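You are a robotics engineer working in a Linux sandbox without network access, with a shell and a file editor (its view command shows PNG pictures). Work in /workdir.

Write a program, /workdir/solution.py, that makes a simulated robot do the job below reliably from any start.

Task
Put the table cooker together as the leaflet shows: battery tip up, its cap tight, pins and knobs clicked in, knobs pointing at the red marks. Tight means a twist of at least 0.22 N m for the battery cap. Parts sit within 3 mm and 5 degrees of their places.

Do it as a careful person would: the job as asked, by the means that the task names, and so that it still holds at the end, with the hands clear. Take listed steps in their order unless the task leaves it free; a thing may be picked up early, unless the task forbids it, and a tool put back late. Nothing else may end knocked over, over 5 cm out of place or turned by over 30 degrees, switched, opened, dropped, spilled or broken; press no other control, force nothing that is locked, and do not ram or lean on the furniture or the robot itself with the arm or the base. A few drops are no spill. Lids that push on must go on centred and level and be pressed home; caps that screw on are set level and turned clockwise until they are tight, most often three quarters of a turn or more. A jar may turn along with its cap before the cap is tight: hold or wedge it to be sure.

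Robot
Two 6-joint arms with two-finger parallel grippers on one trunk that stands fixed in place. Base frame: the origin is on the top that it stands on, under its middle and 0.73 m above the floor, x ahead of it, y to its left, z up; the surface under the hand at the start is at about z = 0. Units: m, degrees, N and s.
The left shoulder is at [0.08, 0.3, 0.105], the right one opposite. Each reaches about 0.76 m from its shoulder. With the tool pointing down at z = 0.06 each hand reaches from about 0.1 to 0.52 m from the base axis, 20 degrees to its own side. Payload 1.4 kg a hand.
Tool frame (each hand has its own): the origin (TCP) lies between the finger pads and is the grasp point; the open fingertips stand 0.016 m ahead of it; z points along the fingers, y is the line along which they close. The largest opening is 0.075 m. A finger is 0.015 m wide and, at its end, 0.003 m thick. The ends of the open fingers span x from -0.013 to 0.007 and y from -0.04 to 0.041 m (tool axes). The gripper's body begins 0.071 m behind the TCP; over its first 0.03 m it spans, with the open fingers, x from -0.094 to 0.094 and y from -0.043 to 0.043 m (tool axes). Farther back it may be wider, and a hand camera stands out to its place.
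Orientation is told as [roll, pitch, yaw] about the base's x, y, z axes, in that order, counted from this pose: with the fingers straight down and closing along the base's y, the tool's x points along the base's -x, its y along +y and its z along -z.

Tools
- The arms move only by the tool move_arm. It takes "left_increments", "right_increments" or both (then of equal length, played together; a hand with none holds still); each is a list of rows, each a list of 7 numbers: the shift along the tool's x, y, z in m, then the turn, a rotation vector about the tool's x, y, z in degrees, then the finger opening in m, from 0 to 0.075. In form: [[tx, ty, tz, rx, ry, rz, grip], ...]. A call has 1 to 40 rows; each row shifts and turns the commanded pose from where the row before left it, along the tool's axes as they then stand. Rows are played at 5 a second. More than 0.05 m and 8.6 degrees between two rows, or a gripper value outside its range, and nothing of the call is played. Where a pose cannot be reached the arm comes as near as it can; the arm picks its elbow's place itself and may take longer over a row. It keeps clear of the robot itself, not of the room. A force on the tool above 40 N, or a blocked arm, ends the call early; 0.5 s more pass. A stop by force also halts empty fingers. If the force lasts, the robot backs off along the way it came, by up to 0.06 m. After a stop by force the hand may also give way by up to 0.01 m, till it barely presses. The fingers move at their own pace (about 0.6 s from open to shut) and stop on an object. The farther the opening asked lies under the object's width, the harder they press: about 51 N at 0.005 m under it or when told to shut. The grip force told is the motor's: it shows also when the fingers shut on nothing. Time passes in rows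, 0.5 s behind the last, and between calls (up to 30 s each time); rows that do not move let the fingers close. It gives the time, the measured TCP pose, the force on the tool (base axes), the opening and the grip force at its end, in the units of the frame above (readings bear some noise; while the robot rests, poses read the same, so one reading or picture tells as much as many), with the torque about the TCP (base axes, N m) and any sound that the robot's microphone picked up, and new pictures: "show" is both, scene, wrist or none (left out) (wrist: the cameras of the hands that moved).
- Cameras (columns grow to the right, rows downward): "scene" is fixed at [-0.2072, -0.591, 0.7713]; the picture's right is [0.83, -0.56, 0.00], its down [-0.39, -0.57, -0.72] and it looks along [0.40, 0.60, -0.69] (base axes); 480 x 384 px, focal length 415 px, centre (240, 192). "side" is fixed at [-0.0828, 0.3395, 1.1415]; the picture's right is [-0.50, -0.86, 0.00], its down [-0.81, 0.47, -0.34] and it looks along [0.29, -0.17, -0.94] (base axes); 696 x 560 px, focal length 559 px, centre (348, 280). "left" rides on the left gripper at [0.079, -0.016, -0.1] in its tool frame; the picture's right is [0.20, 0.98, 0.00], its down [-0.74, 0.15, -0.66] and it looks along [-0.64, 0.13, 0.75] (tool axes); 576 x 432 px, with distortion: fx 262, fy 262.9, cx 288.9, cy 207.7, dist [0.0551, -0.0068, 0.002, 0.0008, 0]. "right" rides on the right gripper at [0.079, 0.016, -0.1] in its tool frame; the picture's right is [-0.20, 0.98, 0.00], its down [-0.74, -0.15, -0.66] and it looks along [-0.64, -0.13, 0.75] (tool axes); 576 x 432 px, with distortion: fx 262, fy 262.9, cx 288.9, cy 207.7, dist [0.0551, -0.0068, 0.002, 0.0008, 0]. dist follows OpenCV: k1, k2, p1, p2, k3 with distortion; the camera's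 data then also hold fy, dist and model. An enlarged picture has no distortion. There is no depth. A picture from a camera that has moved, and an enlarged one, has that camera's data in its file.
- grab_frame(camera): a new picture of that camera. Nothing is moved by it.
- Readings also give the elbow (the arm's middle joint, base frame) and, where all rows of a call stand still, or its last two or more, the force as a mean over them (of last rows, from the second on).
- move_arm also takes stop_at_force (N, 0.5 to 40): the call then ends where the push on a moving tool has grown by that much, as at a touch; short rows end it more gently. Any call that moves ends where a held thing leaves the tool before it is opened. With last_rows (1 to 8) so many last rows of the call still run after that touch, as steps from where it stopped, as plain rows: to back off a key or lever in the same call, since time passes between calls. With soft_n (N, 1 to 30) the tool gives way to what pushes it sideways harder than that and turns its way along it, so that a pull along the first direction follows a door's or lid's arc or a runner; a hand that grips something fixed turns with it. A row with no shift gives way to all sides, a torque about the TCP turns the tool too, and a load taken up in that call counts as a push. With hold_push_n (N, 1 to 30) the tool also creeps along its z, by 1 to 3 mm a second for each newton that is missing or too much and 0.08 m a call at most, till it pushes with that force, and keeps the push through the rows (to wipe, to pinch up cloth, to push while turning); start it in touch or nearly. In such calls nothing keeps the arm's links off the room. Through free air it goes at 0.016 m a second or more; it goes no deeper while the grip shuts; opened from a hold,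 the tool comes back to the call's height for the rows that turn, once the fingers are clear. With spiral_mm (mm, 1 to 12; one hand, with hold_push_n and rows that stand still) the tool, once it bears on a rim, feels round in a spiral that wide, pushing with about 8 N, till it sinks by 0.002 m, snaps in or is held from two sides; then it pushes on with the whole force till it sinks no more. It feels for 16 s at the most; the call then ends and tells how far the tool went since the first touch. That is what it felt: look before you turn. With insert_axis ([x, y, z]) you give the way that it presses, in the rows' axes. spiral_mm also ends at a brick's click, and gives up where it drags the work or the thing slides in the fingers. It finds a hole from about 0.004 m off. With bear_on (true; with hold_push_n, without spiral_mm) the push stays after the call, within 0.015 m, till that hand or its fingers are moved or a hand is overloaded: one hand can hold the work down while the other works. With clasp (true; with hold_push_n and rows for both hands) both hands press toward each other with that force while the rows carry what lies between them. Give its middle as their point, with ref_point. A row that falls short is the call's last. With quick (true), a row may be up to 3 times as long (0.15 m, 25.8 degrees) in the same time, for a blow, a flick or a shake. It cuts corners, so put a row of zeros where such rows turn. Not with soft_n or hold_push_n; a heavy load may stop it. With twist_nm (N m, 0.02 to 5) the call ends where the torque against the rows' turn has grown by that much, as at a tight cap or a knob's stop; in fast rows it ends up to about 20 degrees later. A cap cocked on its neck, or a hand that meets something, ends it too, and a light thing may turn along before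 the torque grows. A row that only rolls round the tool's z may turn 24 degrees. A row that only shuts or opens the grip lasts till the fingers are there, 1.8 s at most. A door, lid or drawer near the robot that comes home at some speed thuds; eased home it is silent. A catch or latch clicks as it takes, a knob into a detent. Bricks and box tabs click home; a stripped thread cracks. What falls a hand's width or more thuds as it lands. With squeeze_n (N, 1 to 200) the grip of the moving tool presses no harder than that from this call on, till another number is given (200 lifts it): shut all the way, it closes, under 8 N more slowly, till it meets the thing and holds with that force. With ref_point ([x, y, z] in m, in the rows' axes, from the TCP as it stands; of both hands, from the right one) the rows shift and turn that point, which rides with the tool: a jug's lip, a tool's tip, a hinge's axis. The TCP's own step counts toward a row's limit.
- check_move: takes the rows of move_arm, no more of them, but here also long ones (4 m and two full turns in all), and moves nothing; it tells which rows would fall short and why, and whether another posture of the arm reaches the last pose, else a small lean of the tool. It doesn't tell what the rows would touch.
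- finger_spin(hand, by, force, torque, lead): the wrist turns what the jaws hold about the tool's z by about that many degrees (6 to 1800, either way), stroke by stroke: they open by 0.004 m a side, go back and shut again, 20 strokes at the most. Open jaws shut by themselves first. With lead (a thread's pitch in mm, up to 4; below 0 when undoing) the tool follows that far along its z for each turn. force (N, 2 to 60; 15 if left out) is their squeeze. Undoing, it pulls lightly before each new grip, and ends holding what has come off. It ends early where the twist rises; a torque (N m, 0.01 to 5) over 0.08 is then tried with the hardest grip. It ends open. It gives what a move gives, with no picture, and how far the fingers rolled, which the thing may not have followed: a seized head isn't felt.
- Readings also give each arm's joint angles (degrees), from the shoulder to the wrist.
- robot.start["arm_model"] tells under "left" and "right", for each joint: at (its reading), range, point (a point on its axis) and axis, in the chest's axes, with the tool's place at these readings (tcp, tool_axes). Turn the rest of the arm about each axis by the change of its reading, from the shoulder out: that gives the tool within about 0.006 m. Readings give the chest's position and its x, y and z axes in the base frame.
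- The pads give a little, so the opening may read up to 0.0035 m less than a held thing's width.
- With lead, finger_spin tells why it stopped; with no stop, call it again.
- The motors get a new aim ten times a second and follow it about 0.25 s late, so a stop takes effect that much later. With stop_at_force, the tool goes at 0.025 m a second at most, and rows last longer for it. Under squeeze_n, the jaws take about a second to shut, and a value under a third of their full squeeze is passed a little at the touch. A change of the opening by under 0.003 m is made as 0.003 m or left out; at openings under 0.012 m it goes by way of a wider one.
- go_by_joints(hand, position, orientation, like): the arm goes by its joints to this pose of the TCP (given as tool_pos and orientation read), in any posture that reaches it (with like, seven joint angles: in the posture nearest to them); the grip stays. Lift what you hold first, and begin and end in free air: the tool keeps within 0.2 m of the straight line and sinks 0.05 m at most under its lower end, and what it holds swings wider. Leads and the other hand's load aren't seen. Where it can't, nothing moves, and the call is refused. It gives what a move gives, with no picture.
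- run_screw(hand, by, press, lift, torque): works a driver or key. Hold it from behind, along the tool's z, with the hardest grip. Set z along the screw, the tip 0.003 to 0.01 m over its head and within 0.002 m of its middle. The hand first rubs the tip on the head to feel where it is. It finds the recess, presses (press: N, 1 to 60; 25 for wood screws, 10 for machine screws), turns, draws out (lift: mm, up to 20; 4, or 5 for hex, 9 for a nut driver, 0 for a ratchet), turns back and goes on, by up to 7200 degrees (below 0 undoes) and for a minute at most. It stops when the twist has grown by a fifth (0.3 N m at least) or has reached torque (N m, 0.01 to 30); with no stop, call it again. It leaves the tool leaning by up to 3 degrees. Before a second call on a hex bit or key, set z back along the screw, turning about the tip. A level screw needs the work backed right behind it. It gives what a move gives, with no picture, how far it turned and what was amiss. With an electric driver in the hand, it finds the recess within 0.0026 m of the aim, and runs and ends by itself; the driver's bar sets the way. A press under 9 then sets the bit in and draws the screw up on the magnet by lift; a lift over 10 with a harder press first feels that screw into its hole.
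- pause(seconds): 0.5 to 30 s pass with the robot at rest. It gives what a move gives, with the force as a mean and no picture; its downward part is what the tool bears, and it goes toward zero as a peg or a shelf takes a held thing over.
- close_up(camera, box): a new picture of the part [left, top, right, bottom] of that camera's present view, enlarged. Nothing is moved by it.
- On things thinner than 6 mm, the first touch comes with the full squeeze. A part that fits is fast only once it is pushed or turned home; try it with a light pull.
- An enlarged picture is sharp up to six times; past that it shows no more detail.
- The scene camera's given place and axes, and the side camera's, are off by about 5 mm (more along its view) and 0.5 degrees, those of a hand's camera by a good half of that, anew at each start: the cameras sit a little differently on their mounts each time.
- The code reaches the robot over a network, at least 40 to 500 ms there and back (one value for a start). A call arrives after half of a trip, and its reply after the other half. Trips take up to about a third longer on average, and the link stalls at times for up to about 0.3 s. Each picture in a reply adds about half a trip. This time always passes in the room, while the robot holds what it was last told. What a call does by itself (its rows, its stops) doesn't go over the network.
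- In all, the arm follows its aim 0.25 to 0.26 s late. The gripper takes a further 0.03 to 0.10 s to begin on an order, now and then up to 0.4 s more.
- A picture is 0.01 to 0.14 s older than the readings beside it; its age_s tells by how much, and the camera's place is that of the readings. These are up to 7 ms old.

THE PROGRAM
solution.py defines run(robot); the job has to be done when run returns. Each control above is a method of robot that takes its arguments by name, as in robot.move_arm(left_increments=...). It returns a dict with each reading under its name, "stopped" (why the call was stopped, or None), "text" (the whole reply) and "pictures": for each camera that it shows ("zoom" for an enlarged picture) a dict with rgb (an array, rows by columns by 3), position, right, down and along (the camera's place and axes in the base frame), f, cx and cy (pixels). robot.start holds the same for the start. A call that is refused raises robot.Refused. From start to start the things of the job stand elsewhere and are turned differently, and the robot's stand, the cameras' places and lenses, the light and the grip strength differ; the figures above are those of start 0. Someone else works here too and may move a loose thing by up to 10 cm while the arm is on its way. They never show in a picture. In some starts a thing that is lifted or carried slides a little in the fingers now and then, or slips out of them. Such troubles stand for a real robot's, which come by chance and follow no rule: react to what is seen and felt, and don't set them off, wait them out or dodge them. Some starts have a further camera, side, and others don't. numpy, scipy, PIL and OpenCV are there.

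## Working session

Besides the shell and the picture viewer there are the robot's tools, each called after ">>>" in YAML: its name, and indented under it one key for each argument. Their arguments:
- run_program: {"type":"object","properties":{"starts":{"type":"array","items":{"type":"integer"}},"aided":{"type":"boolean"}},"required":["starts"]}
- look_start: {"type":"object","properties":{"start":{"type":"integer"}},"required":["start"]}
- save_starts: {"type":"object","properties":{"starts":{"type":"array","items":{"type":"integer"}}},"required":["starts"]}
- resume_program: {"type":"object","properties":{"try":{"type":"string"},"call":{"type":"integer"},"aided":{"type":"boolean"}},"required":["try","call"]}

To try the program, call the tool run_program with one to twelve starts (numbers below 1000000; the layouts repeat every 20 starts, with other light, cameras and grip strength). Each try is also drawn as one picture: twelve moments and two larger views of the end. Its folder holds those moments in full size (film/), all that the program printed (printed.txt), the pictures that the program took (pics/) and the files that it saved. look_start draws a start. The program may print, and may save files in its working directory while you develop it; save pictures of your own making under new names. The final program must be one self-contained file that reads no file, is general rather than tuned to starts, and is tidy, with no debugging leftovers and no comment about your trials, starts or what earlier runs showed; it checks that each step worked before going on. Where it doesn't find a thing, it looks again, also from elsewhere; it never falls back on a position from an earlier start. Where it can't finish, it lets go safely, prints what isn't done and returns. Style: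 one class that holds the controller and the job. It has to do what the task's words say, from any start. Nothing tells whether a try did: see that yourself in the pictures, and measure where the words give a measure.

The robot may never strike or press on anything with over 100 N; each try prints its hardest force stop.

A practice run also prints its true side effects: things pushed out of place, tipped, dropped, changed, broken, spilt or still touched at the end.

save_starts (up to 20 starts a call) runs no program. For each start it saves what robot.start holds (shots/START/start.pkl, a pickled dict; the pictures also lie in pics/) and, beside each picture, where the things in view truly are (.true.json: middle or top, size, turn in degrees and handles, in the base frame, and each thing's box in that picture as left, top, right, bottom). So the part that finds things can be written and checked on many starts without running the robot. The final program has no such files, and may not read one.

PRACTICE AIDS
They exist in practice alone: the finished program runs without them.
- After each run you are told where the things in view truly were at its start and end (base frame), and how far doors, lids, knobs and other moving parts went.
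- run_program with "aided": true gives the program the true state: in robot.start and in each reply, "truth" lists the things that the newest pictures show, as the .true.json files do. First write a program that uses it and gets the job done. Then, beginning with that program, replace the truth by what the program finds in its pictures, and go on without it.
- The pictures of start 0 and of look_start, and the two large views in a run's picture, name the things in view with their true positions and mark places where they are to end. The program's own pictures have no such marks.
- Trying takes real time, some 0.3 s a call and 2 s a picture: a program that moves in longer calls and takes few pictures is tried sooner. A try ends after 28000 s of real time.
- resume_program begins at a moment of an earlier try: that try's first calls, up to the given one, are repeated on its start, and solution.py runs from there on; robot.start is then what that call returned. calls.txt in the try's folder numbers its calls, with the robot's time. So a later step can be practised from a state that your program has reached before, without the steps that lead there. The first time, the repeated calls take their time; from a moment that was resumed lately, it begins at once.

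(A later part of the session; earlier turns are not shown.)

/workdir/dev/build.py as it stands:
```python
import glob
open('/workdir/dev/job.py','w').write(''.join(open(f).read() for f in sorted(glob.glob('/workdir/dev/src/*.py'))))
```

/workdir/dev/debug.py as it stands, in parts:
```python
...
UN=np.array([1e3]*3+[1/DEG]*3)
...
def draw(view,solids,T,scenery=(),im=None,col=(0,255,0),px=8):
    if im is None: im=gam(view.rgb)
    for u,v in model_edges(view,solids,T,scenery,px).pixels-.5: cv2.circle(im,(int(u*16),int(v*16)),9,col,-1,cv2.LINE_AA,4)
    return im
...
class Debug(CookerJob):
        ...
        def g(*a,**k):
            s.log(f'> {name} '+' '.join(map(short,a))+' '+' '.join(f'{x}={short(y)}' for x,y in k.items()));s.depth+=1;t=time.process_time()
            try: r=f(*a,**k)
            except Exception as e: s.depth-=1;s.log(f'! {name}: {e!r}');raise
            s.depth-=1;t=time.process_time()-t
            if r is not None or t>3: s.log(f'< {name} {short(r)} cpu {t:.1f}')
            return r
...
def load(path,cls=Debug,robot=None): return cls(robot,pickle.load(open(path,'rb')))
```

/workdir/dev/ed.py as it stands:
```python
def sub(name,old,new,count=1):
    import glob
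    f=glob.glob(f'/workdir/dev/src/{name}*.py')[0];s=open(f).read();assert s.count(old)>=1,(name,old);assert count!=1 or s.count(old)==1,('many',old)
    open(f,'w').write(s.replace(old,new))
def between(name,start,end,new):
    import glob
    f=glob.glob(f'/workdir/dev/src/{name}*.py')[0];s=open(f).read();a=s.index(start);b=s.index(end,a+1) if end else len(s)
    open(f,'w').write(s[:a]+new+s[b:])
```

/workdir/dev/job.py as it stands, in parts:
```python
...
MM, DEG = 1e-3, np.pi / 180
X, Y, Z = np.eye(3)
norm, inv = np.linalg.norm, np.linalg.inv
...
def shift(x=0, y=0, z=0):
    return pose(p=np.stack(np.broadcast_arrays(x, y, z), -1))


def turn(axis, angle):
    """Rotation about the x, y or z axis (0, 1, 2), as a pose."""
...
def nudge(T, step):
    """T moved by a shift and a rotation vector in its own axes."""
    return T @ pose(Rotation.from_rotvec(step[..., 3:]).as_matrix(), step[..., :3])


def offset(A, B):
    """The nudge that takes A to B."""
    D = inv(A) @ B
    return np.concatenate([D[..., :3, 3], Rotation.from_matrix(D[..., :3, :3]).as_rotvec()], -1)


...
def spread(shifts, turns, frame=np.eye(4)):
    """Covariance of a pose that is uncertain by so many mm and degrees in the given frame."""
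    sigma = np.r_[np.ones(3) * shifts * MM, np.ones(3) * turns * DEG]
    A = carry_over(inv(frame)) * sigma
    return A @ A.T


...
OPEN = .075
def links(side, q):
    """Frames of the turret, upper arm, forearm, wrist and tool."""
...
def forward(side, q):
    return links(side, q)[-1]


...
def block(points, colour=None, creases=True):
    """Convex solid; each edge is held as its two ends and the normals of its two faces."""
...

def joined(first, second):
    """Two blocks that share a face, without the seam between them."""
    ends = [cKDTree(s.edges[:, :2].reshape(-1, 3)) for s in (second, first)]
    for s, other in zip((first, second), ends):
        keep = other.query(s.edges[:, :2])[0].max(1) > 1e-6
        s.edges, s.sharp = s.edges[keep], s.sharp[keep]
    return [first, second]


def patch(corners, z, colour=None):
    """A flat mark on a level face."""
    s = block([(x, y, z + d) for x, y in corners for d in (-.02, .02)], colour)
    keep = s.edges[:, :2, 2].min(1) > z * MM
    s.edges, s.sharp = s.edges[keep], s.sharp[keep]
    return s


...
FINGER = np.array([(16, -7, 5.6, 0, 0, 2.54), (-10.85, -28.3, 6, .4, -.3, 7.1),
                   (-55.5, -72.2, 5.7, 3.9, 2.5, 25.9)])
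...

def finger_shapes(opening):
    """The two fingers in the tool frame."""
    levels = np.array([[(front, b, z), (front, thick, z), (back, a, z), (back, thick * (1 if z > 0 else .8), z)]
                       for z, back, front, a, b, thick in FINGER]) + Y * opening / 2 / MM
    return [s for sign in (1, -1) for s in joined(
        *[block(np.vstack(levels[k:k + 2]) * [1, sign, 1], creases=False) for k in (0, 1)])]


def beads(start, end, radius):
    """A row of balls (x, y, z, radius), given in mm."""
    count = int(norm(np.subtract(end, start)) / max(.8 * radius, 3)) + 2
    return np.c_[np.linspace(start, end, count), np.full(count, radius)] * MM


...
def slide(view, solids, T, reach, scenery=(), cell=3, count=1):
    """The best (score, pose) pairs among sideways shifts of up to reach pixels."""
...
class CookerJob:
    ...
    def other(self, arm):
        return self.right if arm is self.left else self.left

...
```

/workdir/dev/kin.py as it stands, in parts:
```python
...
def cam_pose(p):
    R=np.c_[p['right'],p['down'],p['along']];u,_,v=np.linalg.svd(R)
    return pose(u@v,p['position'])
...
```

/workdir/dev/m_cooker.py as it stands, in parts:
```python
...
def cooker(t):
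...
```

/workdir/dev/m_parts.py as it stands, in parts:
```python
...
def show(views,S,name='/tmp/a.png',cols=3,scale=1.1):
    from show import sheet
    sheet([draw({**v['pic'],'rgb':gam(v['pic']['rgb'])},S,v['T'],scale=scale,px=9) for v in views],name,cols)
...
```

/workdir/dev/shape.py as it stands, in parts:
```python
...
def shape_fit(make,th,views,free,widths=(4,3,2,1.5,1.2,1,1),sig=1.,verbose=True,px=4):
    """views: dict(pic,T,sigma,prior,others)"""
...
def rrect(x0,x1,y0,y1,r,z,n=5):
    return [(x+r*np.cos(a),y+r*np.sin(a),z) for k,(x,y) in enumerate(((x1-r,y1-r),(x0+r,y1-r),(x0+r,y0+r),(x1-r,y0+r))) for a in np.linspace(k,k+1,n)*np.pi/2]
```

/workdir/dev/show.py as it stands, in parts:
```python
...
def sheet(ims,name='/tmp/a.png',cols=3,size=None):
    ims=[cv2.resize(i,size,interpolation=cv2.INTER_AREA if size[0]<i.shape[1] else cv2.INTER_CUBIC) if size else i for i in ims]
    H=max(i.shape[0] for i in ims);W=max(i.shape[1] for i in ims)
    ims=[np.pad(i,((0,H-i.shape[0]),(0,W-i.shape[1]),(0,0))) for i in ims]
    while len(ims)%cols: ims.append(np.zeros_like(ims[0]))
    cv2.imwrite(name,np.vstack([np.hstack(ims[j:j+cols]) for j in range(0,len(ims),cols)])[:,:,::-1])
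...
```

```bash
cd /workdir/runs; grep -E "CAL|CHECK|sight_cooker fit|< sight|STOP|Error" 011_start0/log.txt | cut -c1-330; for s in 3 5 19; do grep -E "CAL" 011_start$s/log.txt | tail -1| cut -c1-330; grep -E "CHECK|STOP|Error" 011_start$s/log.txt; done; grep "fit other" 011_start0/log.txt | cut -c1-150
cat > /workdir/dev/ovs.py <<'E'
import sys,glob,cv2;sys.path.insert(0,'/workdir/dev')
from show import sheet
d=glob.glob(f'/workdir/runs/{sys.argv[1]}')[0];a,b=int(sys.argv[2]),int(sys.argv[3]);w=int(sys.argv[4]) if len(sys.argv)>4 else 384
F=[f for f in sorted(glob.glob(d+'/ov/*.jpg')) if a<=int(f[-8:-4])<=b]
sheet([cv2.imread(f)[:,:,::-1] for f in F],'/tmp/a.png',min(len(F),1750//w),(w,w*3//4))
E
python /workdir/dev/ovs.py 011_start0 0 999 288
```

```text
   7 < sight_cooker fit(0.68 [258.6 213.4 9.0 yaw 4.9 tilt 2.5]) cpu 0.4
   7 CAL [254.0 218.5 0.0 yaw 5.1 tilt 0.0] rms 0.1 max 0.2 (array([-0.01,  0.24,  0.04,  0.37, -2.61, -0.22]), array([-1.22, -2.4 ,  1.45,  0.23, -0.14, -0.08])) (array([0., 0., 0., 0., 0., 0.]), array([ 0.,  0.,  0., -0., -0.,  0.]))
  11 < sight_cooker fit(0.71 [249.6 208.1 -3.7 yaw 5.1 tilt 1.8]) cpu 0.4
  11 CAL [250.6 216.4 0.0 yaw 4.3 tilt 0.0] rms 0.59 max 1.5 (array([ 0.01,  0.05,  0.02,  1.51, -2.83,  0.86]), array([-1.13, -2.12,  1.34,  0.38, -0.17, -0.06])) (array([0., 0., 0., 0., 0., 0.]), array([ 0.,  0.,  0., -0., -0.,  0.]))
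  14 < sight_cooker fit(0.71 [251.3 214.7 -1.1 yaw 4.6 tilt 0.8]) cpu 0.4
  14 CAL [251.4 216.5 0.0 yaw 4.4 tilt 0.0] rms 1.11 max 2.9 (array([ 0.01,  0.26, -0.06,  1.68, -2.86,  1.  ]), array([-1.17, -2.37,  1.39,  0.27, -0.16, -0.07])) (array([0., 0., 0., 0., 0., 0.]), array([ 0.,  0.,  0., -0., -0.,  0.]))
  17 < sight_cooker fit(0.72 [250.4 216.8 -1.4 yaw 4.3 tilt 0.8]) cpu 0.4
  17 CAL [251.8 216.1 0.0 yaw 4.1 tilt 0.0] rms 1.31 max 3.7 (array([ 0.01,  0.17, -0.06,  1.63, -2.82,  1.23]), array([-1.45, -2.44,  1.43,  0.23, -0.06, -0.07])) (array([0., 0., 0., 0., 0., 0.]), array([ 0.,  0.,  0., -0., -0.,  0.]))
  20 < sight_cooker fit(0.70 [251.2 214.7 -1.0 yaw 4.1 tilt 0.4]) cpu 0.4
  20 CAL [252.0 215.6 0.0 yaw 4.0 tilt 0.0] rms 1.31 max 4.1 (array([-0.  ,  0.04,  0.02,  1.56, -2.83,  1.37]), array([-1.53, -2.43,  1.22,  0.24, -0.02, -0.1 ])) (array([0., 0., 0., 0., 0., 0.]), array([ 0.,  0.,  0., -0., -0.,  0.]))
  23 < sight_cooker fit(0.71 [250.9 215.9 -0.2 yaw 3.9 tilt 0.3]) cpu 0.4
  23 CAL [251.8 215.8 0.0 yaw 4.0 tilt 0.0] rms 1.34 max 3.5 (array([-0.  ,  0.14,  0.01,  1.53, -2.87,  1.39]), array([-1.64, -2.39,  1.06,  0.22,  0.01, -0.14])) (array([0., 0., 0., 0., 0., 0.]), array([ 0.,  0.,  0., -0., -0.,  0.]))
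  27 < sight_cooker fit(0.83 [233.9 239.9 42.9 yaw 4.7 tilt 4.6]) cpu 0.4
  27 CAL [249.3 210.3 0.0 yaw 2.4 tilt 0.0] rms 1.21 max 3.5 (array([-1.65,  0.13,  0.02,  1.53, -2.87,  1.4 ]), array([-1.64, -2.39,  1.06,  0.22,  0.01, -0.14])) (array([-3.06, -0.83,  2.23,  3.43, -1.73,  1.02]), array([ 0.81, -1.5 ,  3.67,  0.01, -0.14,  0.04]))
  31 < sight_cooker fit(0.77 [250.3 219.1 7.6 yaw 2.8 tilt 2.1]) cpu 0.4
  31 CAL [247.9 207.3 0.0 yaw 1.5 tilt 0.0] rms 1.26 max 3.5 (array([-2.56,  0.14,  0.01,  1.53, -2.87,  1.38]), array([-1.64, -2.39,  1.06,  0.22,  0.01, -0.14])) (array([-1.32, -0.96,  1.85,  5.1 ,  0.26,  3.21]), array([ 1.18, -1.8 ,  4.04, -0.07, -0.3 ,  0.03]))
  34 < sight_cooker fit(0.79 [248.8 209.0 6.5 yaw 1.7 tilt 0.6]) cpu 0.3
  34 CAL [248.4 208.6 0.0 yaw 1.8 tilt 0.0] rms 1.41 max 3.7 (array([-2.19,  0.1 ,  0.04,  1.54, -2.86,  1.49]), array([-1.63, -2.4 ,  1.05,  0.22,  0.  , -0.14])) (array([-1.55, -0.5 ,  1.72,  4.93,  0.01,  2.78]), array([ 1.33, -1.86,  4.02, -0.09, -0.38,  0.03]))
  38 < sight_cooker fit(0.75 [248.9 210.9 3.4 yaw 2.0 tilt 0.3]) cpu 0.4
  38 CAL [248.8 209.4 0.0 yaw 2.0 tilt 0.0] rms 1.4 max 4.1 (array([-1.96,  0.09,  0.04,  1.54, -2.85,  1.51]), array([-1.63, -2.4 ,  1.05,  0.22,  0.  , -0.14])) (array([-1.81, -0.39,  1.77,  4.73, -0.3 ,  2.46]), array([ 1.4 , -1.71,  3.85, -0.09, -0.4 ,  0.04]))
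  42 < sight_cooker fit(0.78 [243.8 210.2 -1.4 yaw 1.9 tilt 0.3]) cpu 0.4
  42 CAL [248.9 209.9 0.0 yaw 1.9 tilt 0.0] rms 1.48 max 5.0 (array([-1.86,  0.04,  0.08,  1.55, -2.84,  1.64]), array([-1.61, -2.41,  1.03,  0.21, -0.  , -0.14])) (array([-1.89, -0.22,  1.44,  4.84, -0.36,  2.41]), array([ 1.52, -1.81,  3.98, -0.08, -0.44,  0.04]))
  46 < sight_cooker fit(0.81 [246.5 211.5 -2.0 yaw 2.1 tilt 0.3]) cpu 0.4
  46 CAL [249.0 210.3 0.0 yaw 1.9 tilt 0.0] rms 1.53 max 5.4 (array([-1.76,  0.01,  0.1 ,  1.55, -2.82,  1.73]), array([-1.6 , -2.42,  1.02,  0.21, -0.01, -0.14])) (array([-1.99, -0.14,  1.4 ,  4.79, -0.37,  2.39]), array([ 1.44, -1.78,  3.88, -0.09, -0.41,  0.03]))
  46 CHECKPOINT cal real 106 cpu 15 clock 128.6
  78 CHECKPOINT views real 188 cpu 16 clock 253.4
  46 CAL [286.3 168.6 0.0 yaw 4.0 tilt 0.0] rms 2.59 max 10.8 (array([ 1.8 ,  0.21, -0.19,  1.  ,  2.49, -0.82]), array([ 0.55, -0.06,  5.19,  0.14,  0.02,  0.35])) (array([-0.76,  0.17, -0.11,  0.49, -1.68, -1.91]), array([-0.65, -1.27,  4.39,  0.21, -0.46,  0.15]))
  46 CHECKPOINT cal real 102 cpu 15 clock 129.2
  77 CHECKPOINT views real 181 cpu 16 clock 243.4
  49 CAL [367.3 171.3 0.0 yaw -3.3 tilt 0.0] rms 1.83 max 6.4 (array([-0.35, -0.15,  0.08,  0.24, -0.14,  0.66]), array([-5.64, -1.48, -3.55, -0.07, -0.19, -0.33])) (array([-1.2 ,  0.69, -0.22,  3.25,  0.34,  1.26]), array([ 1.6 , -3.08, -3.17,  0.23, -0.21,  0.08]))
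  49 CHECKPOINT cal real 104 cpu 15 clock 131.0
  79 CHECKPOINT views real 179 cpu 16 clock 239.3
  44 CAL [276.6 206.9 0.0 yaw 0.3 tilt 0.0] rms 2.35 max 11.2 (array([ 0.17,  0.21, -0.76, -0.36, -1.98,  1.92]), array([ 0.68, -3.35, -0.82,  0.35, -0.16, -0.  ])) (array([ 0.56,  0.66, -0.59, -1.14,  1.1 ,  1.06]), array([-1.19, -0.8 ,  4.37, -0.05, -0.06, -0.17]))
  44 CHECKPOINT cal real 95 cpu 15 clock 117.0
  72 CHECKPOINT views real 154 cpu 16 clock 200.2
   6 fit other v6 0.65 [224.0 221.9 169.2 yaw -105.5 tilt 128.8] d=[-0.94  1.75 -3.   -0.23 -0.22 -0.06]
  10 fit other v10 0.53 [217.1 149.2 167.4 yaw 36.1 tilt 149.2] d=[ 0.12 -0.12 -2.07 -0.14 -0.56 -0.13]
  13 fit other v13 0.42 [182.4 113.0 178.8 yaw -142.2 tilt 151.5] d=[ 0.55 -0.9  -2.94  0.3  -0.42 -0.6 ]
  16 fit other v16 0.52 [210.7 279.8 192.1 yaw 71.2 tilt 143.1] d=[ 0.32  0.01 -2.04 -0.51 -0.19 -0.14]
  19 fit other v19 0.63 [193.3 221.1 155.5 yaw 95.2 tilt 151.3] d=[-0.39  0.01  0.4  -0.05 -0.14  0.03]
  22 fit other v22 0.63 [196.9 162.9 164.6 yaw 169.9 tilt 165.3] d=[-0.13  0.12  0.57 -0.09  0.07  0.11]
  26 fit other v26 0.60 [211.5 6.9 174.6 yaw -20.7 tilt 123.6] d=[ 1.36 -0.26 -3.77 -0.11 -0.03 -0.18]
  30 fit other v30 0.61 [143.2 11.6 218.5 yaw -165.6 tilt 146.0] d=[ 0.19  0.04 -0.57 -0.24 -0.18 -0.14]
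  33 fit other v33 0.43 [59.1 131.5 254.9 yaw 154.7 tilt 145.4] d=[ 0.55  0.85 -3.28  0.1  -0.74  0.89]
  37 fit other v37 0.63 [153.0 23.5 245.4 yaw -30.5 tilt 134.3] d=[-0.04 -0.07  0.48 -0.02  0.   -0.08]
  41 fit other v41 0.62 [305.5 -55.8 233.0 yaw 127.5 tilt 119.5] d=[ 0.01  0.03 -0.4  -0.08 -0.26 -0.07]
  45 fit other v45 0.63 [304.3 -15.8 230.1 yaw -11.9 tilt 124.7] d=[-0.07  0.05  0.23  0.13  0.05  0.17]
```

View /tmp/a.png

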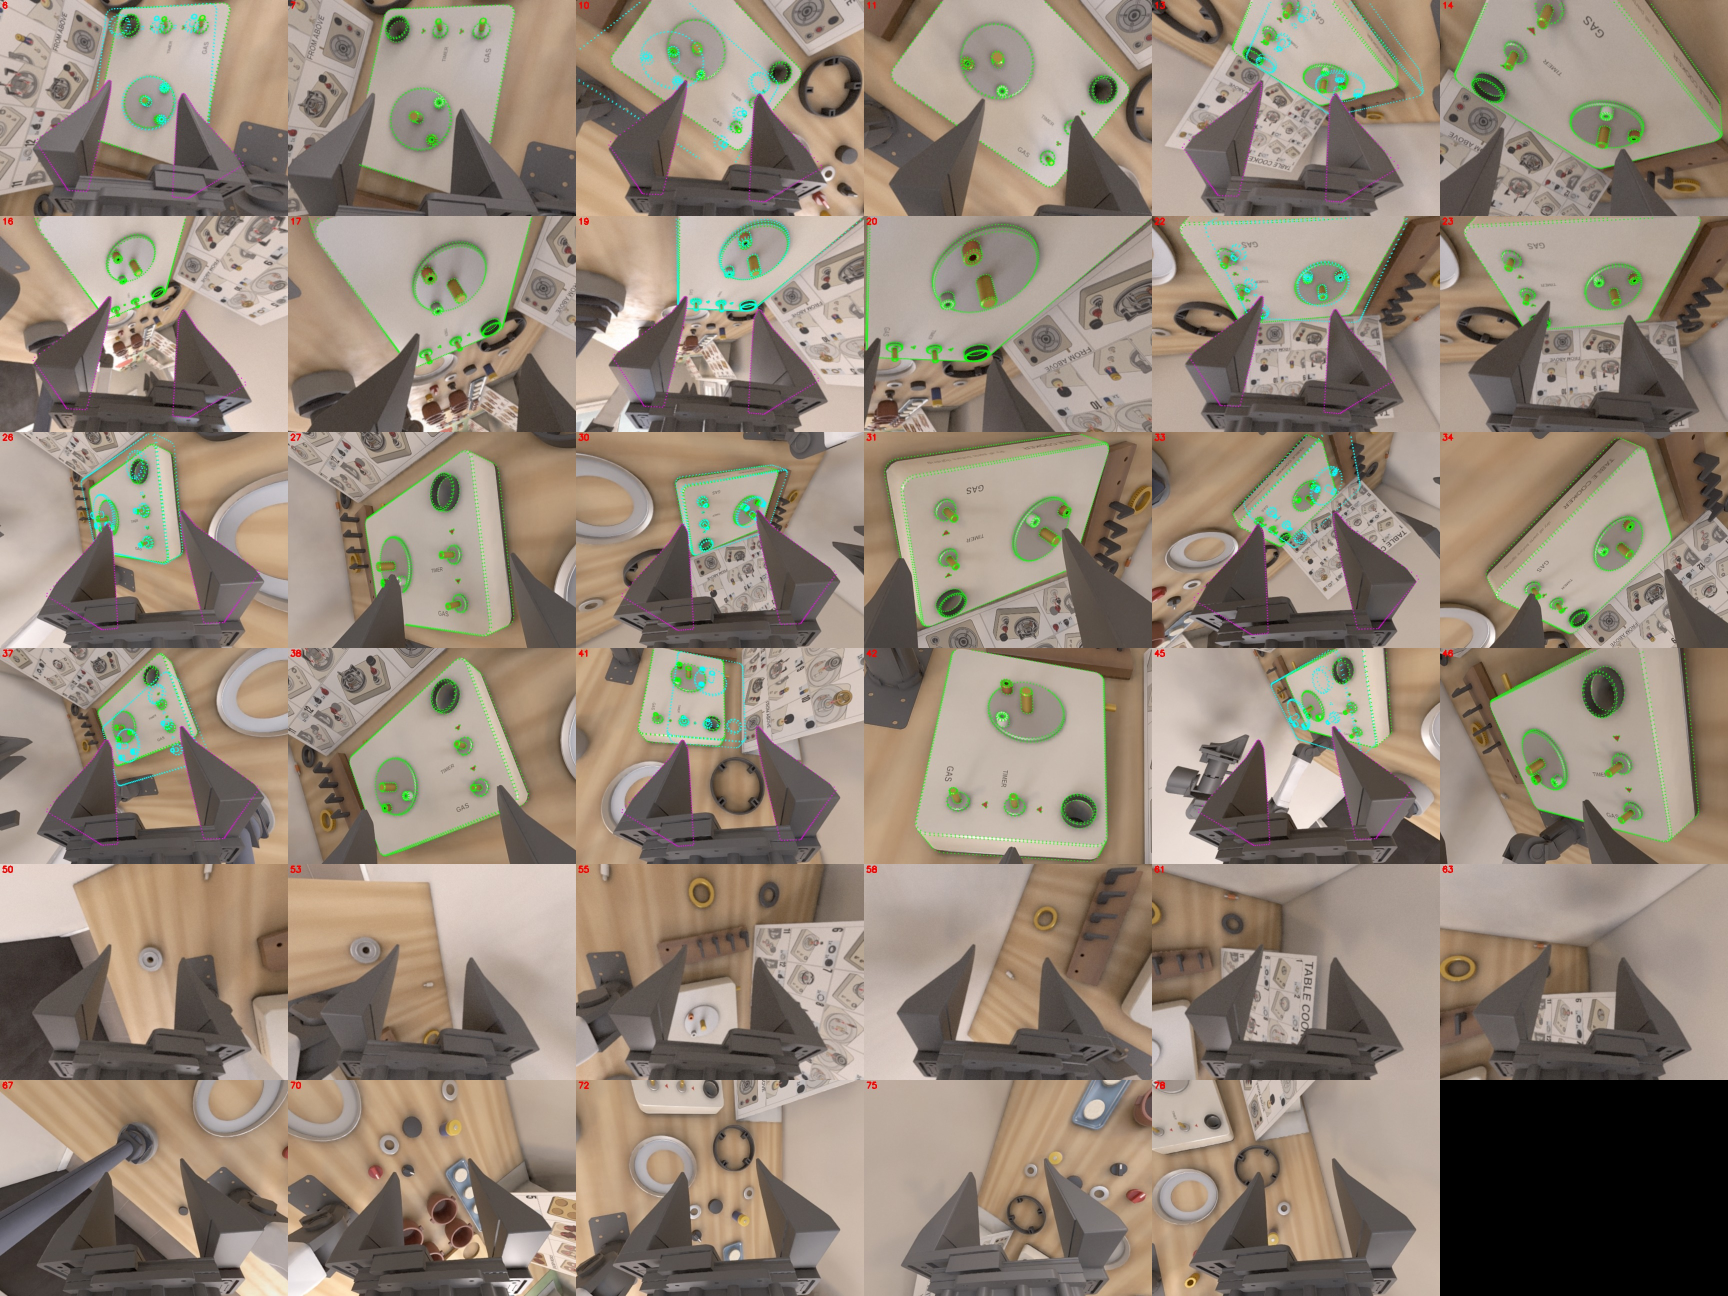

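```bash
cd /workdir/dev; cat > /tmp/t.py <<'E'
import sys,os;sys.path.insert(0,'/workdir/dev');os.chdir('/tmp')
from debug import *
from show import sheet
ims=[]
for s in(0,3,5,19):
    j=load(f'/workdir/runs/011_start{s}/ck_views.pkl');j.FITS=False
    for a in j.arms:
        E=np.array([offset(forward(a.side,q+a.zero)@a.mount,j.cooker.T@inv(T))*UN for q,T,d in a.cooker_sights])
        F=np.array([offset(a.told_mount,inv(T))*UN for T,d in a.finger_sights])
        print(s,a.side,'cooker rms',np.sqrt((E*E).mean(0)),'fingers',len(F),F.mean(0),F.std(0))
        if s==3: print(F)
        if s in(3,19):
            v=[v for v in j.wide_views if v.arm is a][7];v.T=a.mount;ims.append(draw(v,finger_shapes(OPEN),np.eye(4),px=5)[120:])
sheet(ims,'/tmp/a.png',2,(864,468))
E
python /tmp/t.py
```

```text
0 left cooker rms [1.47 0.45 0.88 0.3  0.26 0.21] fingers 3 [-1.38 -2.25  1.    0.28 -0.08 -0.14] [0.19 0.08 0.31 0.08 0.06 0.07]
0 right cooker rms [1.83 1.23 1.33 0.17 0.19 0.2 ] fingers 5 [ 1.32 -1.55  3.9   0.02 -0.37  0.02] [0.3  0.11 0.26 0.11 0.13 0.04]
3 left cooker rms [2.15 1.46 0.76 0.27 0.22 0.26] fingers 5 [ 0.88 -0.1   5.15  0.13 -0.1   0.35] [0.29 0.3  0.82 0.16 0.13 0.06]
[[ 0.92  0.01  3.81 -0.16 -0.14  0.3 ]
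 [ 0.64 -0.05  5.1   0.1  -0.    0.38]
 [ 0.91  0.15  5.45  0.31 -0.1   0.43]
 [ 0.56  0.06  5.06  0.23  0.05  0.39]
 [ 1.38 -0.68  6.36  0.15 -0.32  0.27]]
3 right cooker rms [1.98 1.97 1.87 0.27 0.23 0.37] fingers 4 [-1.13 -1.44  4.32  0.09 -0.27  0.19] [0.21 0.26 0.37 0.28 0.1  0.04]
[[-1.42 -1.88  3.68 -0.39 -0.13  0.21]
 [-0.86 -1.42  4.56  0.17 -0.39  0.2 ]
 [-1.01 -1.26  4.56  0.3  -0.32  0.21]
 [-1.24 -1.21  4.46  0.3  -0.24  0.12]]
5 left cooker rms [1.09 1.15 0.57 0.1  0.2  0.13] fingers 1 [-4.88 -1.67 -3.7  -0.08 -0.52 -0.34] [0. 0. 0. 0. 0. 0.]
5 right cooker rms [1.63 1.36 2.33 0.32 0.22 0.29] fingers 3 [ 1.37 -3.3  -3.22  0.09 -0.1   0.1 ] [0.14 0.31 0.34 0.25 0.08 0.09]
19 left cooker rms [1.51 2.2  1.26 0.3  0.33 0.35] fingers 3 [ 0.53 -2.37 -1.05  0.64 -0.08  0.03] [0.31 0.19 0.79 0.19 0.1  0.07]
19 right cooker rms [1.54 1.59 1.22 0.29 0.21 0.25] fingers 5 [-1.52 -0.61  4.26  0.03  0.06 -0.21] [0.11 0.15 0.38 0.08 0.06 0.04]
```

View /tmp/a.png

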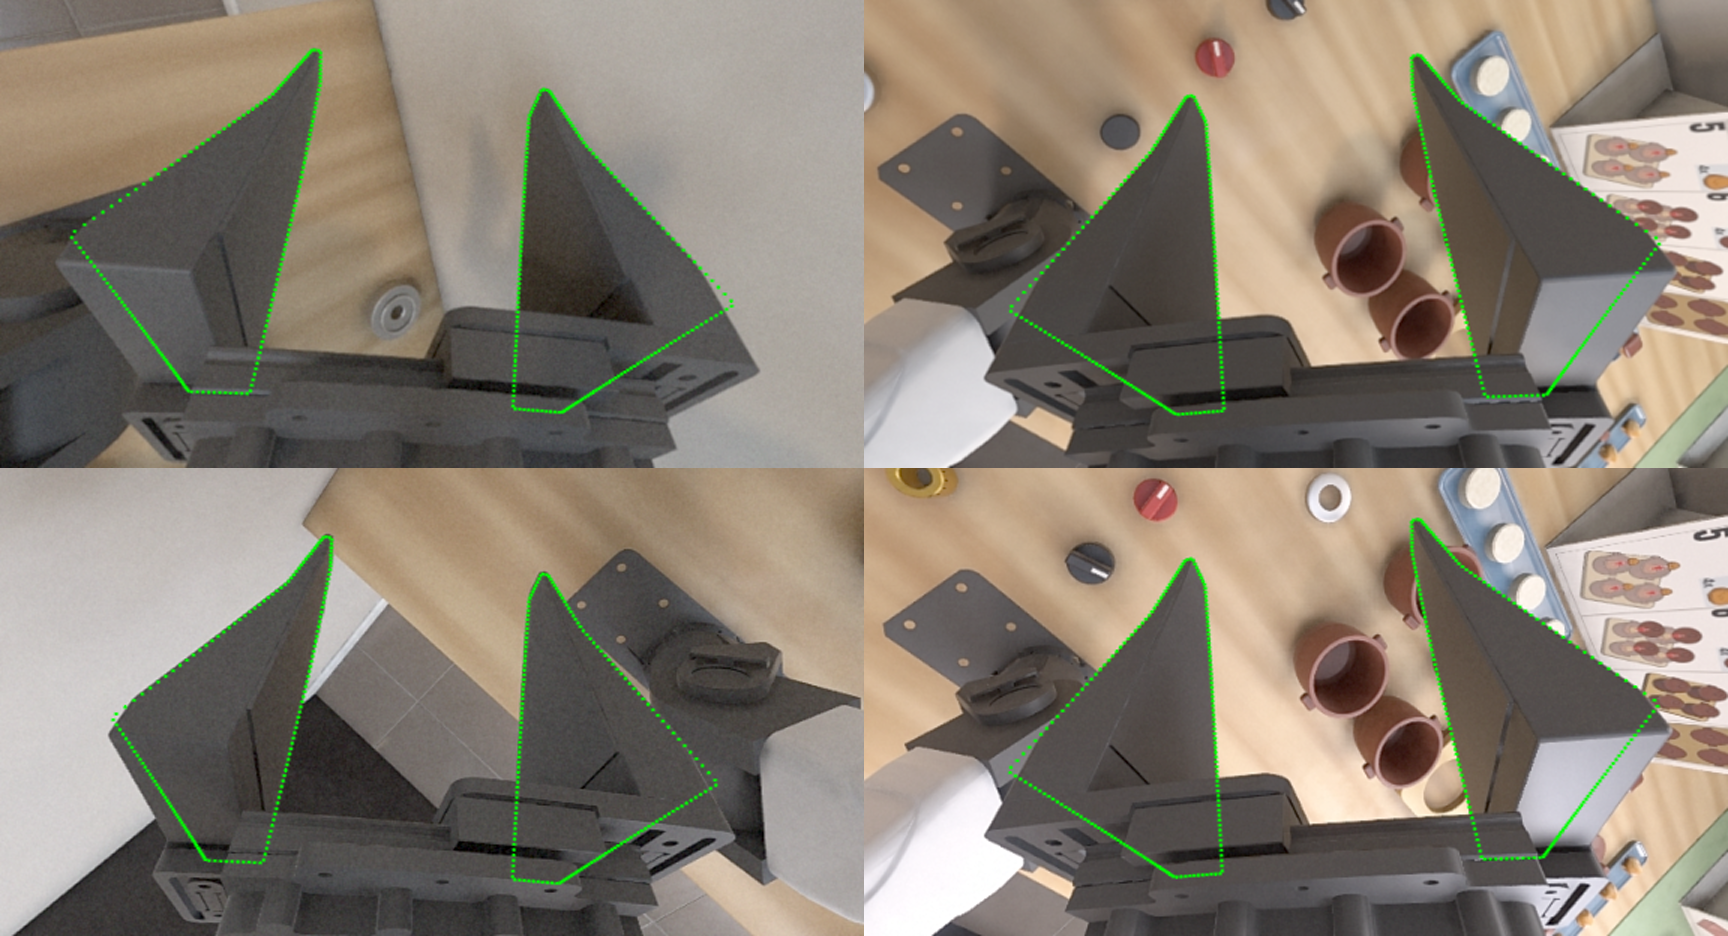

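```bash
cd /workdir/dev; python - <<'E'
from ed import *
between('3','def finger_shapes','def beads','''def finger_shapes(opening):
    """The two fingers in the tool frame."""
    levels = np.array([[(front, b, z), (front, thick, z), (back, a, z), (back, thick * (1 if z > 0 else .8), z)]
                       for z, back, front, a, b, thick in FINGER]) + Y * opening / 2 / MM
    solids = [block(np.vstack(levels[k:k + 2]) * [1, sign, 1], creases=False) for sign in (1, -1) for k in (0, 1)]
    for s in solids:
        heights = s.edges[:, :2, 2]
        keep_edges(s, (np.ptp(heights, axis=1) > MM) | (heights[:, 0] > 0))
    return solids


''')
sub('2','''        keep = other.query(s.edges[:, :2])[0].max(1) > 1e-6
        s.edges, s.sharp = s.edges[keep], s.sharp[keep]
''','''        keep_edges(s, other.query(s.edges[:, :2])[0].max(1) > 1e-6)
''')
sub('2','''    keep = s.edges[:, :2, 2].min(1) > z * MM
    s.edges, s.sharp = s.edges[keep], s.sharp[keep]
''','''    keep_edges(s, s.edges[:, :2, 2].min(1) > z * MM)
''')
sub('2','def joined(','''def keep_edges(solid, which):
    solid.edges, solid.sharp = solid.edges[which], solid.sharp[which]


def joined(''')
E
python build.py; cat > cal3.py <<'E'
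import sys,os;sys.path.insert(0,'/workdir/dev');os.chdir('/tmp')
from debug import *
import glob,json
A=[]
for d in sorted(glob.glob(sys.argv[1])):
    s=int(d.split('start')[-1])%20;j=load(glob.glob(d+'/ck_*.pkl')[0]);j.FITS=False
    tr=[t for t in json.load(open(f'/workdir/shots/{s}/pics/000_scene.true.json'))['things'] if t['name']=='table cooker'][0]
    W=shift(*tr['centre'][:2])@turn(2,(tr['yaw']+90)*DEG)@shift(-.011,.042)
    for a in j.arms:
        F=[]
        for v in [v for v in j.wide_views if v.arm is a]:
            v.T=a.told_mount;S=finger_shapes(OPEN)
            for _,T in slide(v,S,np.eye(4),12,cell=2):
                f=job.fit0(v,S,T,np.eye(4),spread(3,.3,a.told_mount),widths=(4,3,2,1.5,1,1),spacing=4);F.append([f.score,*offset(a.told_mount,inv(f.T)@a.told_mount)])
        F=np.array(F);m=np.median(F[:,1:],0)
        print(s,a.side,F[:,0],m*UN,1.48*np.median(abs(F[:,1:]-m),0)*UN)
        A.append(Record(side=a.side,q=np.array([c[0] for c in a.cooker_sights]),T=np.array([c[1] for c in a.cooker_sights]),M=a.told_mount,m=m,W=W,zero=a.zero))
def torque(h,q):
    import kin
    L=kin.links(h,q);com=[(L[1]@[.13,0,0,1],1.0),(L[2]@[.12,0,0,1],1.),(L[3]@[0,0,-.04,1],.45),(L[4]@[0,0,-.02,1],.4),(L[5]@[-.04,0,-.09,1],.8)]
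    ax=[L[0][:,:3,2],L[1][:,:3,1],L[2][:,:3,1],L[3][:,:3,1],-L[4][:,:3,0],L[5][:,:3,2]];pt=[l[:,:3,3] for l in L[:5]]+[L[4][:,:3,3]]
    return np.array([sum((np.cross(c[:,:3]-pt[j],[0,0,-9.8*m])*ax[j]).sum(1) for k,(c,m) in enumerate(com) if k+1>=j) for j in range(6)]).T
for a in A: a.tau=torque(a.side,a.q)
def run(use):
    out=[];X=[]
    for a in A:
        sd=np.r_[.05,.05,1e-6,[2*DEG]*6,np.array([3*MM]*3+[.3*DEG]*3)*(1 if 'm' in use else .2),np.array([.1,.1,.2,.5,1,1])*DEG*(1 if 'c' in use else 1e-5),[.01 if 's' in use else 1e-7]*6,[.003 if 'z' in use else 1e-7],[.005 if 'z' in use else 1e-7]*2,[.3*DEG if 'g' in use else 1e-7]*6]
        def E(y):
            x=y*sd;W=a.W@shift(*x[:2],x[27])@turn(2,x[2])@turn(0,x[28])@turn(1,x[29]);q=a.q+x[3:9]+x[15:21]*a.tau+x[21:27]*(a.q-a.q.mean(0))+x[30:36]*np.tanh(a.tau/.05)
            return offset(forward(a.side,q)@nudge(a.M,a.m+x[9:15]),W@inv(a.T))
        r=least_squares(lambda y:np.r_[(E(y)/([.0005]*3+[.15*DEG]*3)).ravel(),y],np.zeros(len(sd)));out.append(E(r.x));X.append(r.x*sd)
        a.ev=r.cost+.5*np.linalg.slogdet(r.jac.T@r.jac)[1]
    out=np.vstack(out);X=np.array(X);print(use,'rms',np.sqrt((out**2).mean(0))*UN,'evidence',round(sum(a.ev for a in A)))
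    for k,sl,u in(('m',np.s_[9:15],UN),('c',np.s_[15:21],1/DEG),('s',np.s_[21:27],100),('z',np.s_[27:30],UN[2:5]),('g',np.s_[30:36],1/DEG)):
        if k in use: print('   ',k,X[:,sl].mean(0)*u,X[:,sl].std(0)*u)
    return X
for u in('','m','c','s','z','g','cs','cz','mc','cg','mcszg'): X=run(u)
E
python cal3.py '/workdir/runs/011_start*'
```

```text
0 left [0.84 0.87 0.81 0.8  0.82 0.81 0.77 0.83 0.81 0.87 0.85 0.84] [-1.27 -2.26  0.95  0.28 -0.13 -0.13] [0.13 0.18 0.15 0.04 0.06 0.04]
0 right [0.79 0.84 0.84 0.84 0.87 0.84 0.81 0.85 0.86 0.85 0.85] [ 0.83 -1.57  3.57 -0.06 -0.17  0.  ] [0.14 0.12 0.13 0.04 0.04 0.02]
19 left [0.82 0.84 0.88 0.86 0.86 0.83 0.83 0.86 0.86 0.83 0.85 0.85] [ 0.41 -2.49 -2.58  0.15 -0.06 -0.06] [0.21 0.14 0.15 0.05 0.06 0.03]
19 right [0.84 0.82 0.82 0.84 0.85 0.84 0.87 0.83 0.86 0.86 0.87] [-1.38 -0.53  3.69 -0.05  0.02 -0.17] [0.09 0.05 0.1  0.04 0.02 0.02]
3 left [0.87 0.86 0.86 0.85 0.83 0.84 0.79 0.87 0.83 0.88 0.87 0.88] [ 0.8  -0.07  4.89  0.07 -0.07  0.34] [0.07 0.06 0.07 0.02 0.03 0.01]
3 right [0.86 0.87 0.84 0.86 0.85 0.85 0.86 0.84 0.86 0.85 0.86] [-1.66 -1.44  4.36  0.14 -0.08  0.15] [0.15 0.09 0.1  0.03 0.06 0.01]
5 left [0.82 0.84 0.83 0.83 0.82 0.81 0.83 0.81 0.86 0.84 0.85 0.85 0.82] [-5.5  -1.44 -3.64  0.01 -0.28 -0.41] [0.14 0.04 0.12 0.03 0.05 0.04]
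5 right [0.86 0.86 0.83 0.84 0.86 0.86 0.85 0.84 0.86 0.86 0.83] [ 1.11 -3.28 -3.51  0.02  0.    0.05] [0.15 0.1  0.02 0.02 0.07 0.04]
 rms [0.93 0.89 1.26 0.2  0.26 0.21] evidence 805
m rms [0.91 0.89 1.23 0.19 0.24 0.19] evidence 792
    m [ 0.14 -0.08 -0.76 -0.05 -0.08 -0.05] [1.08 1.18 1.56 0.12 0.13 0.15]
c rms [0.77 0.83 1.07 0.19 0.23 0.21] evidence 750
    c [0.   0.04 0.02 0.3  0.04 0.29] [0.   0.07 0.14 0.21 0.4  0.4 ]
s rms [0.77 0.8  0.95 0.17 0.2  0.18] evidence 725
    s [ 0.17  0.44  0.13 -0.28 -0.03 -0.22] [0.49 0.87 0.67 0.9  0.45 0.18]
z rms [0.57 0.53 0.78 0.12 0.18 0.19] evidence 572
    z [1.79 0.03 0.46] [2.12 0.36 0.27]
g rms [0.86 0.85 1.16 0.21 0.22 0.19] evidence 766
    g [-0.    0.05  0.    0.17  0.02  0.22] [0.   0.08 0.01 0.13 0.16 0.25]
cs rms [0.66 0.79 0.88 0.17 0.19 0.16] evidence 710
    c [-0.    0.   -0.02  0.32 -0.15 -0.01] [0.   0.06 0.19 0.22 0.25 0.15]
    s [ 0.14  0.52  0.3   0.25 -0.15 -0.18] [0.49 0.36 0.96 0.88 0.31 0.16]
cz rms [0.45 0.46 0.55 0.12 0.16 0.17] evidence 553
    c [0.   0.04 0.06 0.25 0.47 0.22] [0.   0.05 0.16 0.15 0.23 0.32]
    z [-0.28  0.02  0.61] [1.91 0.23 0.21]
mc rms [0.77 0.8  1.02 0.19 0.22 0.19] evidence 743
    m [ 0.31  0.25 -1.22 -0.   -0.07 -0.05] [1.08 1.06 1.38 0.15 0.11 0.12]
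    c [0.   0.04 0.   0.32 0.06 0.28] [0.   0.07 0.14 0.2  0.46 0.39]
cg rms [0.76 0.8  1.04 0.2  0.2  0.19] evidence 738
    c [ 0.    0.02  0.    0.19 -0.09  0.12] [0.   0.07 0.14 0.25 0.35 0.15]
    g [0.   0.05 0.   0.08 0.04 0.19] [0.   0.08 0.03 0.06 0.18 0.25]
mcszg rms [0.32 0.35 0.38 0.1  0.09 0.12] evidence 572
    m [ 0.21  0.63 -1.55 -0.04 -0.07 -0.04] [0.74 1.03 0.69 0.08 0.09 0.08]
    c [-0.    0.02 -0.01  0.14  0.12 -0.05] [0.   0.04 0.07 0.12 0.09 0.08]
    s [-0.14  0.15  0.29  0.16 -0.23 -0.14] [0.31 0.36 0.83 0.79 0.25 0.14]
    z [0.55 0.   0.55] [1.64 0.22 0.2 ]
    g [ 0.    0.02 -0.    0.08  0.02 -0.08] [0.   0.02 0.02 0.06 0.07 0.14]
```

```bash
cd /workdir/dev; cat >> cal3.py <<'E'
X=run('z');print(np.c_[X[:,27:30]*UN[2:5],X[:,:2]*1e3,X[:,3:9]/DEG])
for d in sorted(glob.glob(sys.argv[1])):
    s=int(d.split('start')[-1])%20;j=load(glob.glob(d+'/ck_*.pkl')[0]);j.FITS=False
    tr={t['name']:t for f in glob.glob(f'/workdir/shots/{s}/pics/*.true.json') for t in json.load(open(f))['things']}
    O=[]
    for v in j.wide_views:
        v.T=forward(v.arm.side,v.reading+v.arm.zero)@v.arm.mount;hand=[(finger_shapes(OPEN)+[PALM],v.T@inv(v.arm.mount))];r=[]
        for k,T in(('cooker',j.cooker.T),('drip pan',shift(*tr['drip pan']['centre'][:2]))):
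            S=SHAPES[k]
            for _,U in slide(v,S,T,12,hand,cell=2): r.append(job.fit0(v,S,U,U,spread(10,3),hand,(4,3,2,1.3,1,1),3))
        if len(r)==2 and min(f.score for f in r)>.65 and max(np.diag(f.doubt)[3:5].max() for f in r)<(.5*DEG)**2:
            D=inv(r[1].T)@r[0].T;O.append([D[2,3]*1e3,*(r[0].T[:2,2]-r[1].T[:2,2])/DEG,*r[1].T[:2,2]/DEG,r[1].T[2,3]*1e3])
    print(s,np.array(O))
E
python cal3.py '/workdir/runs/011_start*' | tail -32
```

```text
    z [-0.28  0.02  0.61] [1.91 0.23 0.21]
mc rms [0.77 0.8  1.02 0.19 0.22 0.19] evidence 743
    m [ 0.31  0.25 -1.22 -0.   -0.07 -0.05] [1.08 1.06 1.38 0.15 0.11 0.12]
    c [0.   0.04 0.   0.32 0.06 0.28] [0.   0.07 0.14 0.2  0.46 0.39]
cg rms [0.76 0.8  1.04 0.2  0.2  0.19] evidence 738
    c [ 0.    0.02  0.    0.19 -0.09  0.12] [0.   0.07 0.14 0.25 0.35 0.15]
    g [0.   0.05 0.   0.08 0.04 0.19] [0.   0.08 0.03 0.06 0.18 0.25]
mcszg rms [0.32 0.35 0.38 0.1  0.09 0.12] evidence 572
    m [ 0.21  0.63 -1.55 -0.04 -0.07 -0.04] [0.74 1.03 0.69 0.08 0.09 0.08]
    c [-0.    0.02 -0.01  0.14  0.12 -0.05] [0.   0.04 0.07 0.12 0.09 0.08]
    s [-0.14  0.15  0.29  0.16 -0.23 -0.14] [0.31 0.36 0.83 0.79 0.25 0.14]
    z [0.55 0.   0.55] [1.64 0.22 0.2 ]
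    g [ 0.    0.02 -0.    0.08  0.02 -0.08] [0.   0.02 0.02 0.06 0.07 0.14]
z rms [0.57 0.53 0.78 0.12 0.18 0.19] evidence 572
    z [1.79 0.03 0.46] [2.12 0.36 0.27]
[[  3.26  -0.11   0.38  -7.04   0.8   -1.18   0.26  -0.78   2.34  -2.7    1.14]
 [  3.63   0.16   0.32 -17.35   5.77  -0.65   0.27   0.43   5.36  -0.4    2.93]
 [  0.54  -0.24   0.59   3.98   0.66  -0.2    0.43  -0.65  -0.38  -1.71   1.95]
 [ -1.67   0.34   0.85   4.76   4.67   0.4    0.81  -0.2   -1.68   0.63   1.64]
 [  3.44  -0.5    0.38  -0.65  -5.91   1.     0.26  -0.78   1.4    2.69  -1.66]
 [  2.83   0.47   0.58  -1.71   4.29  -0.27   0.57  -0.54   0.48  -1.76  -1.04]
 [ -1.35  -0.37  -0.12  -0.46  -2.23  -0.47  -0.52   0.84  -0.38  -0.12   0.21]
 [  3.6    0.49   0.66  -9.91   1.66  -0.46   0.29  -0.02   3.37  -0.02   2.2 ]]
0 [[ 3.57  0.18 -0.04 -0.13  0.09 -0.95]
 [ 2.85  0.13 -0.19  0.61 -0.04 -3.79]]
19 [[-2.21  0.54  0.6  -0.26 -0.44  1.48]
 [ 2.2   0.23 -0.12  0.25  0.61  1.51]]
3 [[-1.    0.1   0.35 -0.15  0.02  1.57]
 [ 3.3   0.23  0.01 -0.24  0.25 -0.99]
 [ 0.57 -0.47  0.09  0.   -0.17 -0.27]]
5 [[ 0.92 -0.18  0.27  0.22 -0.15 -1.85]
 [ 3.2  -0.2  -0.55  0.02  0.13 -0.44]]
```

```bash
cd /workdir/dev; cat > f7.py <<'E'
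import sys,os,glob,json;sys.path.insert(0,'/workdir/dev');os.chdir('/tmp')
import debug,job,m_cooker,geo,numpy as np,cv2
from shape import *
from m_parts import gam,show
V=[]
for d in sorted(glob.glob('/workdir/runs/011_start*')):
    j=debug.load(d+'/ck_cal.pkl');Z=sorted(glob.glob(d+'/pics/*_zoom.json'))
    for f in Z:
        p=json.load(open(f));p['rgb']=cv2.imread(f[:-4]+'png')[:,:,::-1].copy();C=cam_pose(p)
        for a in j.arms:
            for q,T,_ in a.cooker_sights:
                if abs(job.forward(a.side,q)@a.told_mount-C).max()<1e-3:
                    M=inv(a.mount);hand=[block((np.vstack([s.edges[:,0],s.edges[:,1]]))*1e3) for s in job.finger_shapes(.075)+[job.PALM]]
                    V.append(dict(pic=p,T=T,T0=T,sigma=[.01]*3+[.05]*3,others=[(hand,M)]))
print(len(V))
th={**m_cooker.th,'zb':8,'ins':0}
def cooker(t):
    S=m_cooker.cooker(t);g=type('t',(),t);b=g.bev;z=g.top
    S[-1]=block(rrect(g.x0,g.x1,g.y0,g.y1,g.rc,z-b)+rrect(g.x0+b,g.x1-b,g.y0+b,g.y1-b,g.rc-b,z)+rrect(g.x0,g.x1,g.y0,g.y1,g.rc,g.zb));return S
free=[k for k in th if k not in('top','ty','y0','ins')]
th=shape_fit(cooker,th,V,free,widths=(3,2,1.5,1.2,1,1),px=6)
D=np.array([offset(v['T0'],v['T']) for v in V])*debug.UN;print(D.mean(0),D.std(0))
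show([V[i] for i in(6,7,8,18,19,20)],cooker(th),scale=1)
E
python f7.py
```

```text
48
3 score 0.87 0.811 step 2.394
2 score 0.858 0.777 step 1.528
1.5 score 0.827 0.742 step 0.458
1.2 score 0.806 0.727 step 0.425
1 score 0.791 0.721 step 0.286
1 score 0.798 0.719 step 0.172
top=56.00, x0=-100.09, x1=99.98, y0=-177.00, y1=93.06, rc=13.66, bev=1.39, pr=46.08, ph=4.98, pc=1.61, sr=6.76, sh=30.59, sc=1.04, cx=-26.09, cy=25.84, wx=-26.05, wy=-26.13, kr=6.83, ki=3.03, kh=14.11, kc=-0.02, kci=-0.02, nx=66.03, ny=-136.95, nr=19.24, ni=16.98, nh=9.53, nc=0.58, tx=-3.97, ty=-137.00, gx=-61.94, gy=-136.93, br=11.12, bh=3.92, bc=1.00, ar=3.76, ah=21.51, ac=0.51, m0=23.33, m1=28.85, mw=4.65, zb=9.13, ins=0.00
sd {'x0': 0.04, 'x1': 0.06, 'y1': 0.06, 'rc': 0.1, 'bev': 0.02, 'pr': 0.02, 'ph': 0.04, 'pc': 0.03, 'sr': 0.03, 'sh': 0.08, 'sc': 0.06, 'cx': 0.05, 'cy': 0.05, 'wx': 0.05, 'wy': 0.05, 'kr': 0.03, 'ki': 0.05, 'kh': 0.06, 'kc': 0.05, 'kci': 0.06, 'nx': 0.06, 'ny': 0.04, 'nr': 0.03, 'ni': 0.04, 'nh': 0.06, 'nc': 0.05, 'tx': 0.05, 'gx': 0.05, 'gy': 0.04, 'br': 0.03, 'bh': 0.06, 'bc': 0.04, 'ar': 0.02, 'ah': 0.07, 'ac': 0.04, 'm0': 0.27, 'm1': 0.09, 'mw': 0.24, 'zb': 0.08}
[-0.02 -0.08 -0.04 -0.03  0.05 -0.01] [0.28 0.3  0.3  0.08 0.09 0.04]
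```

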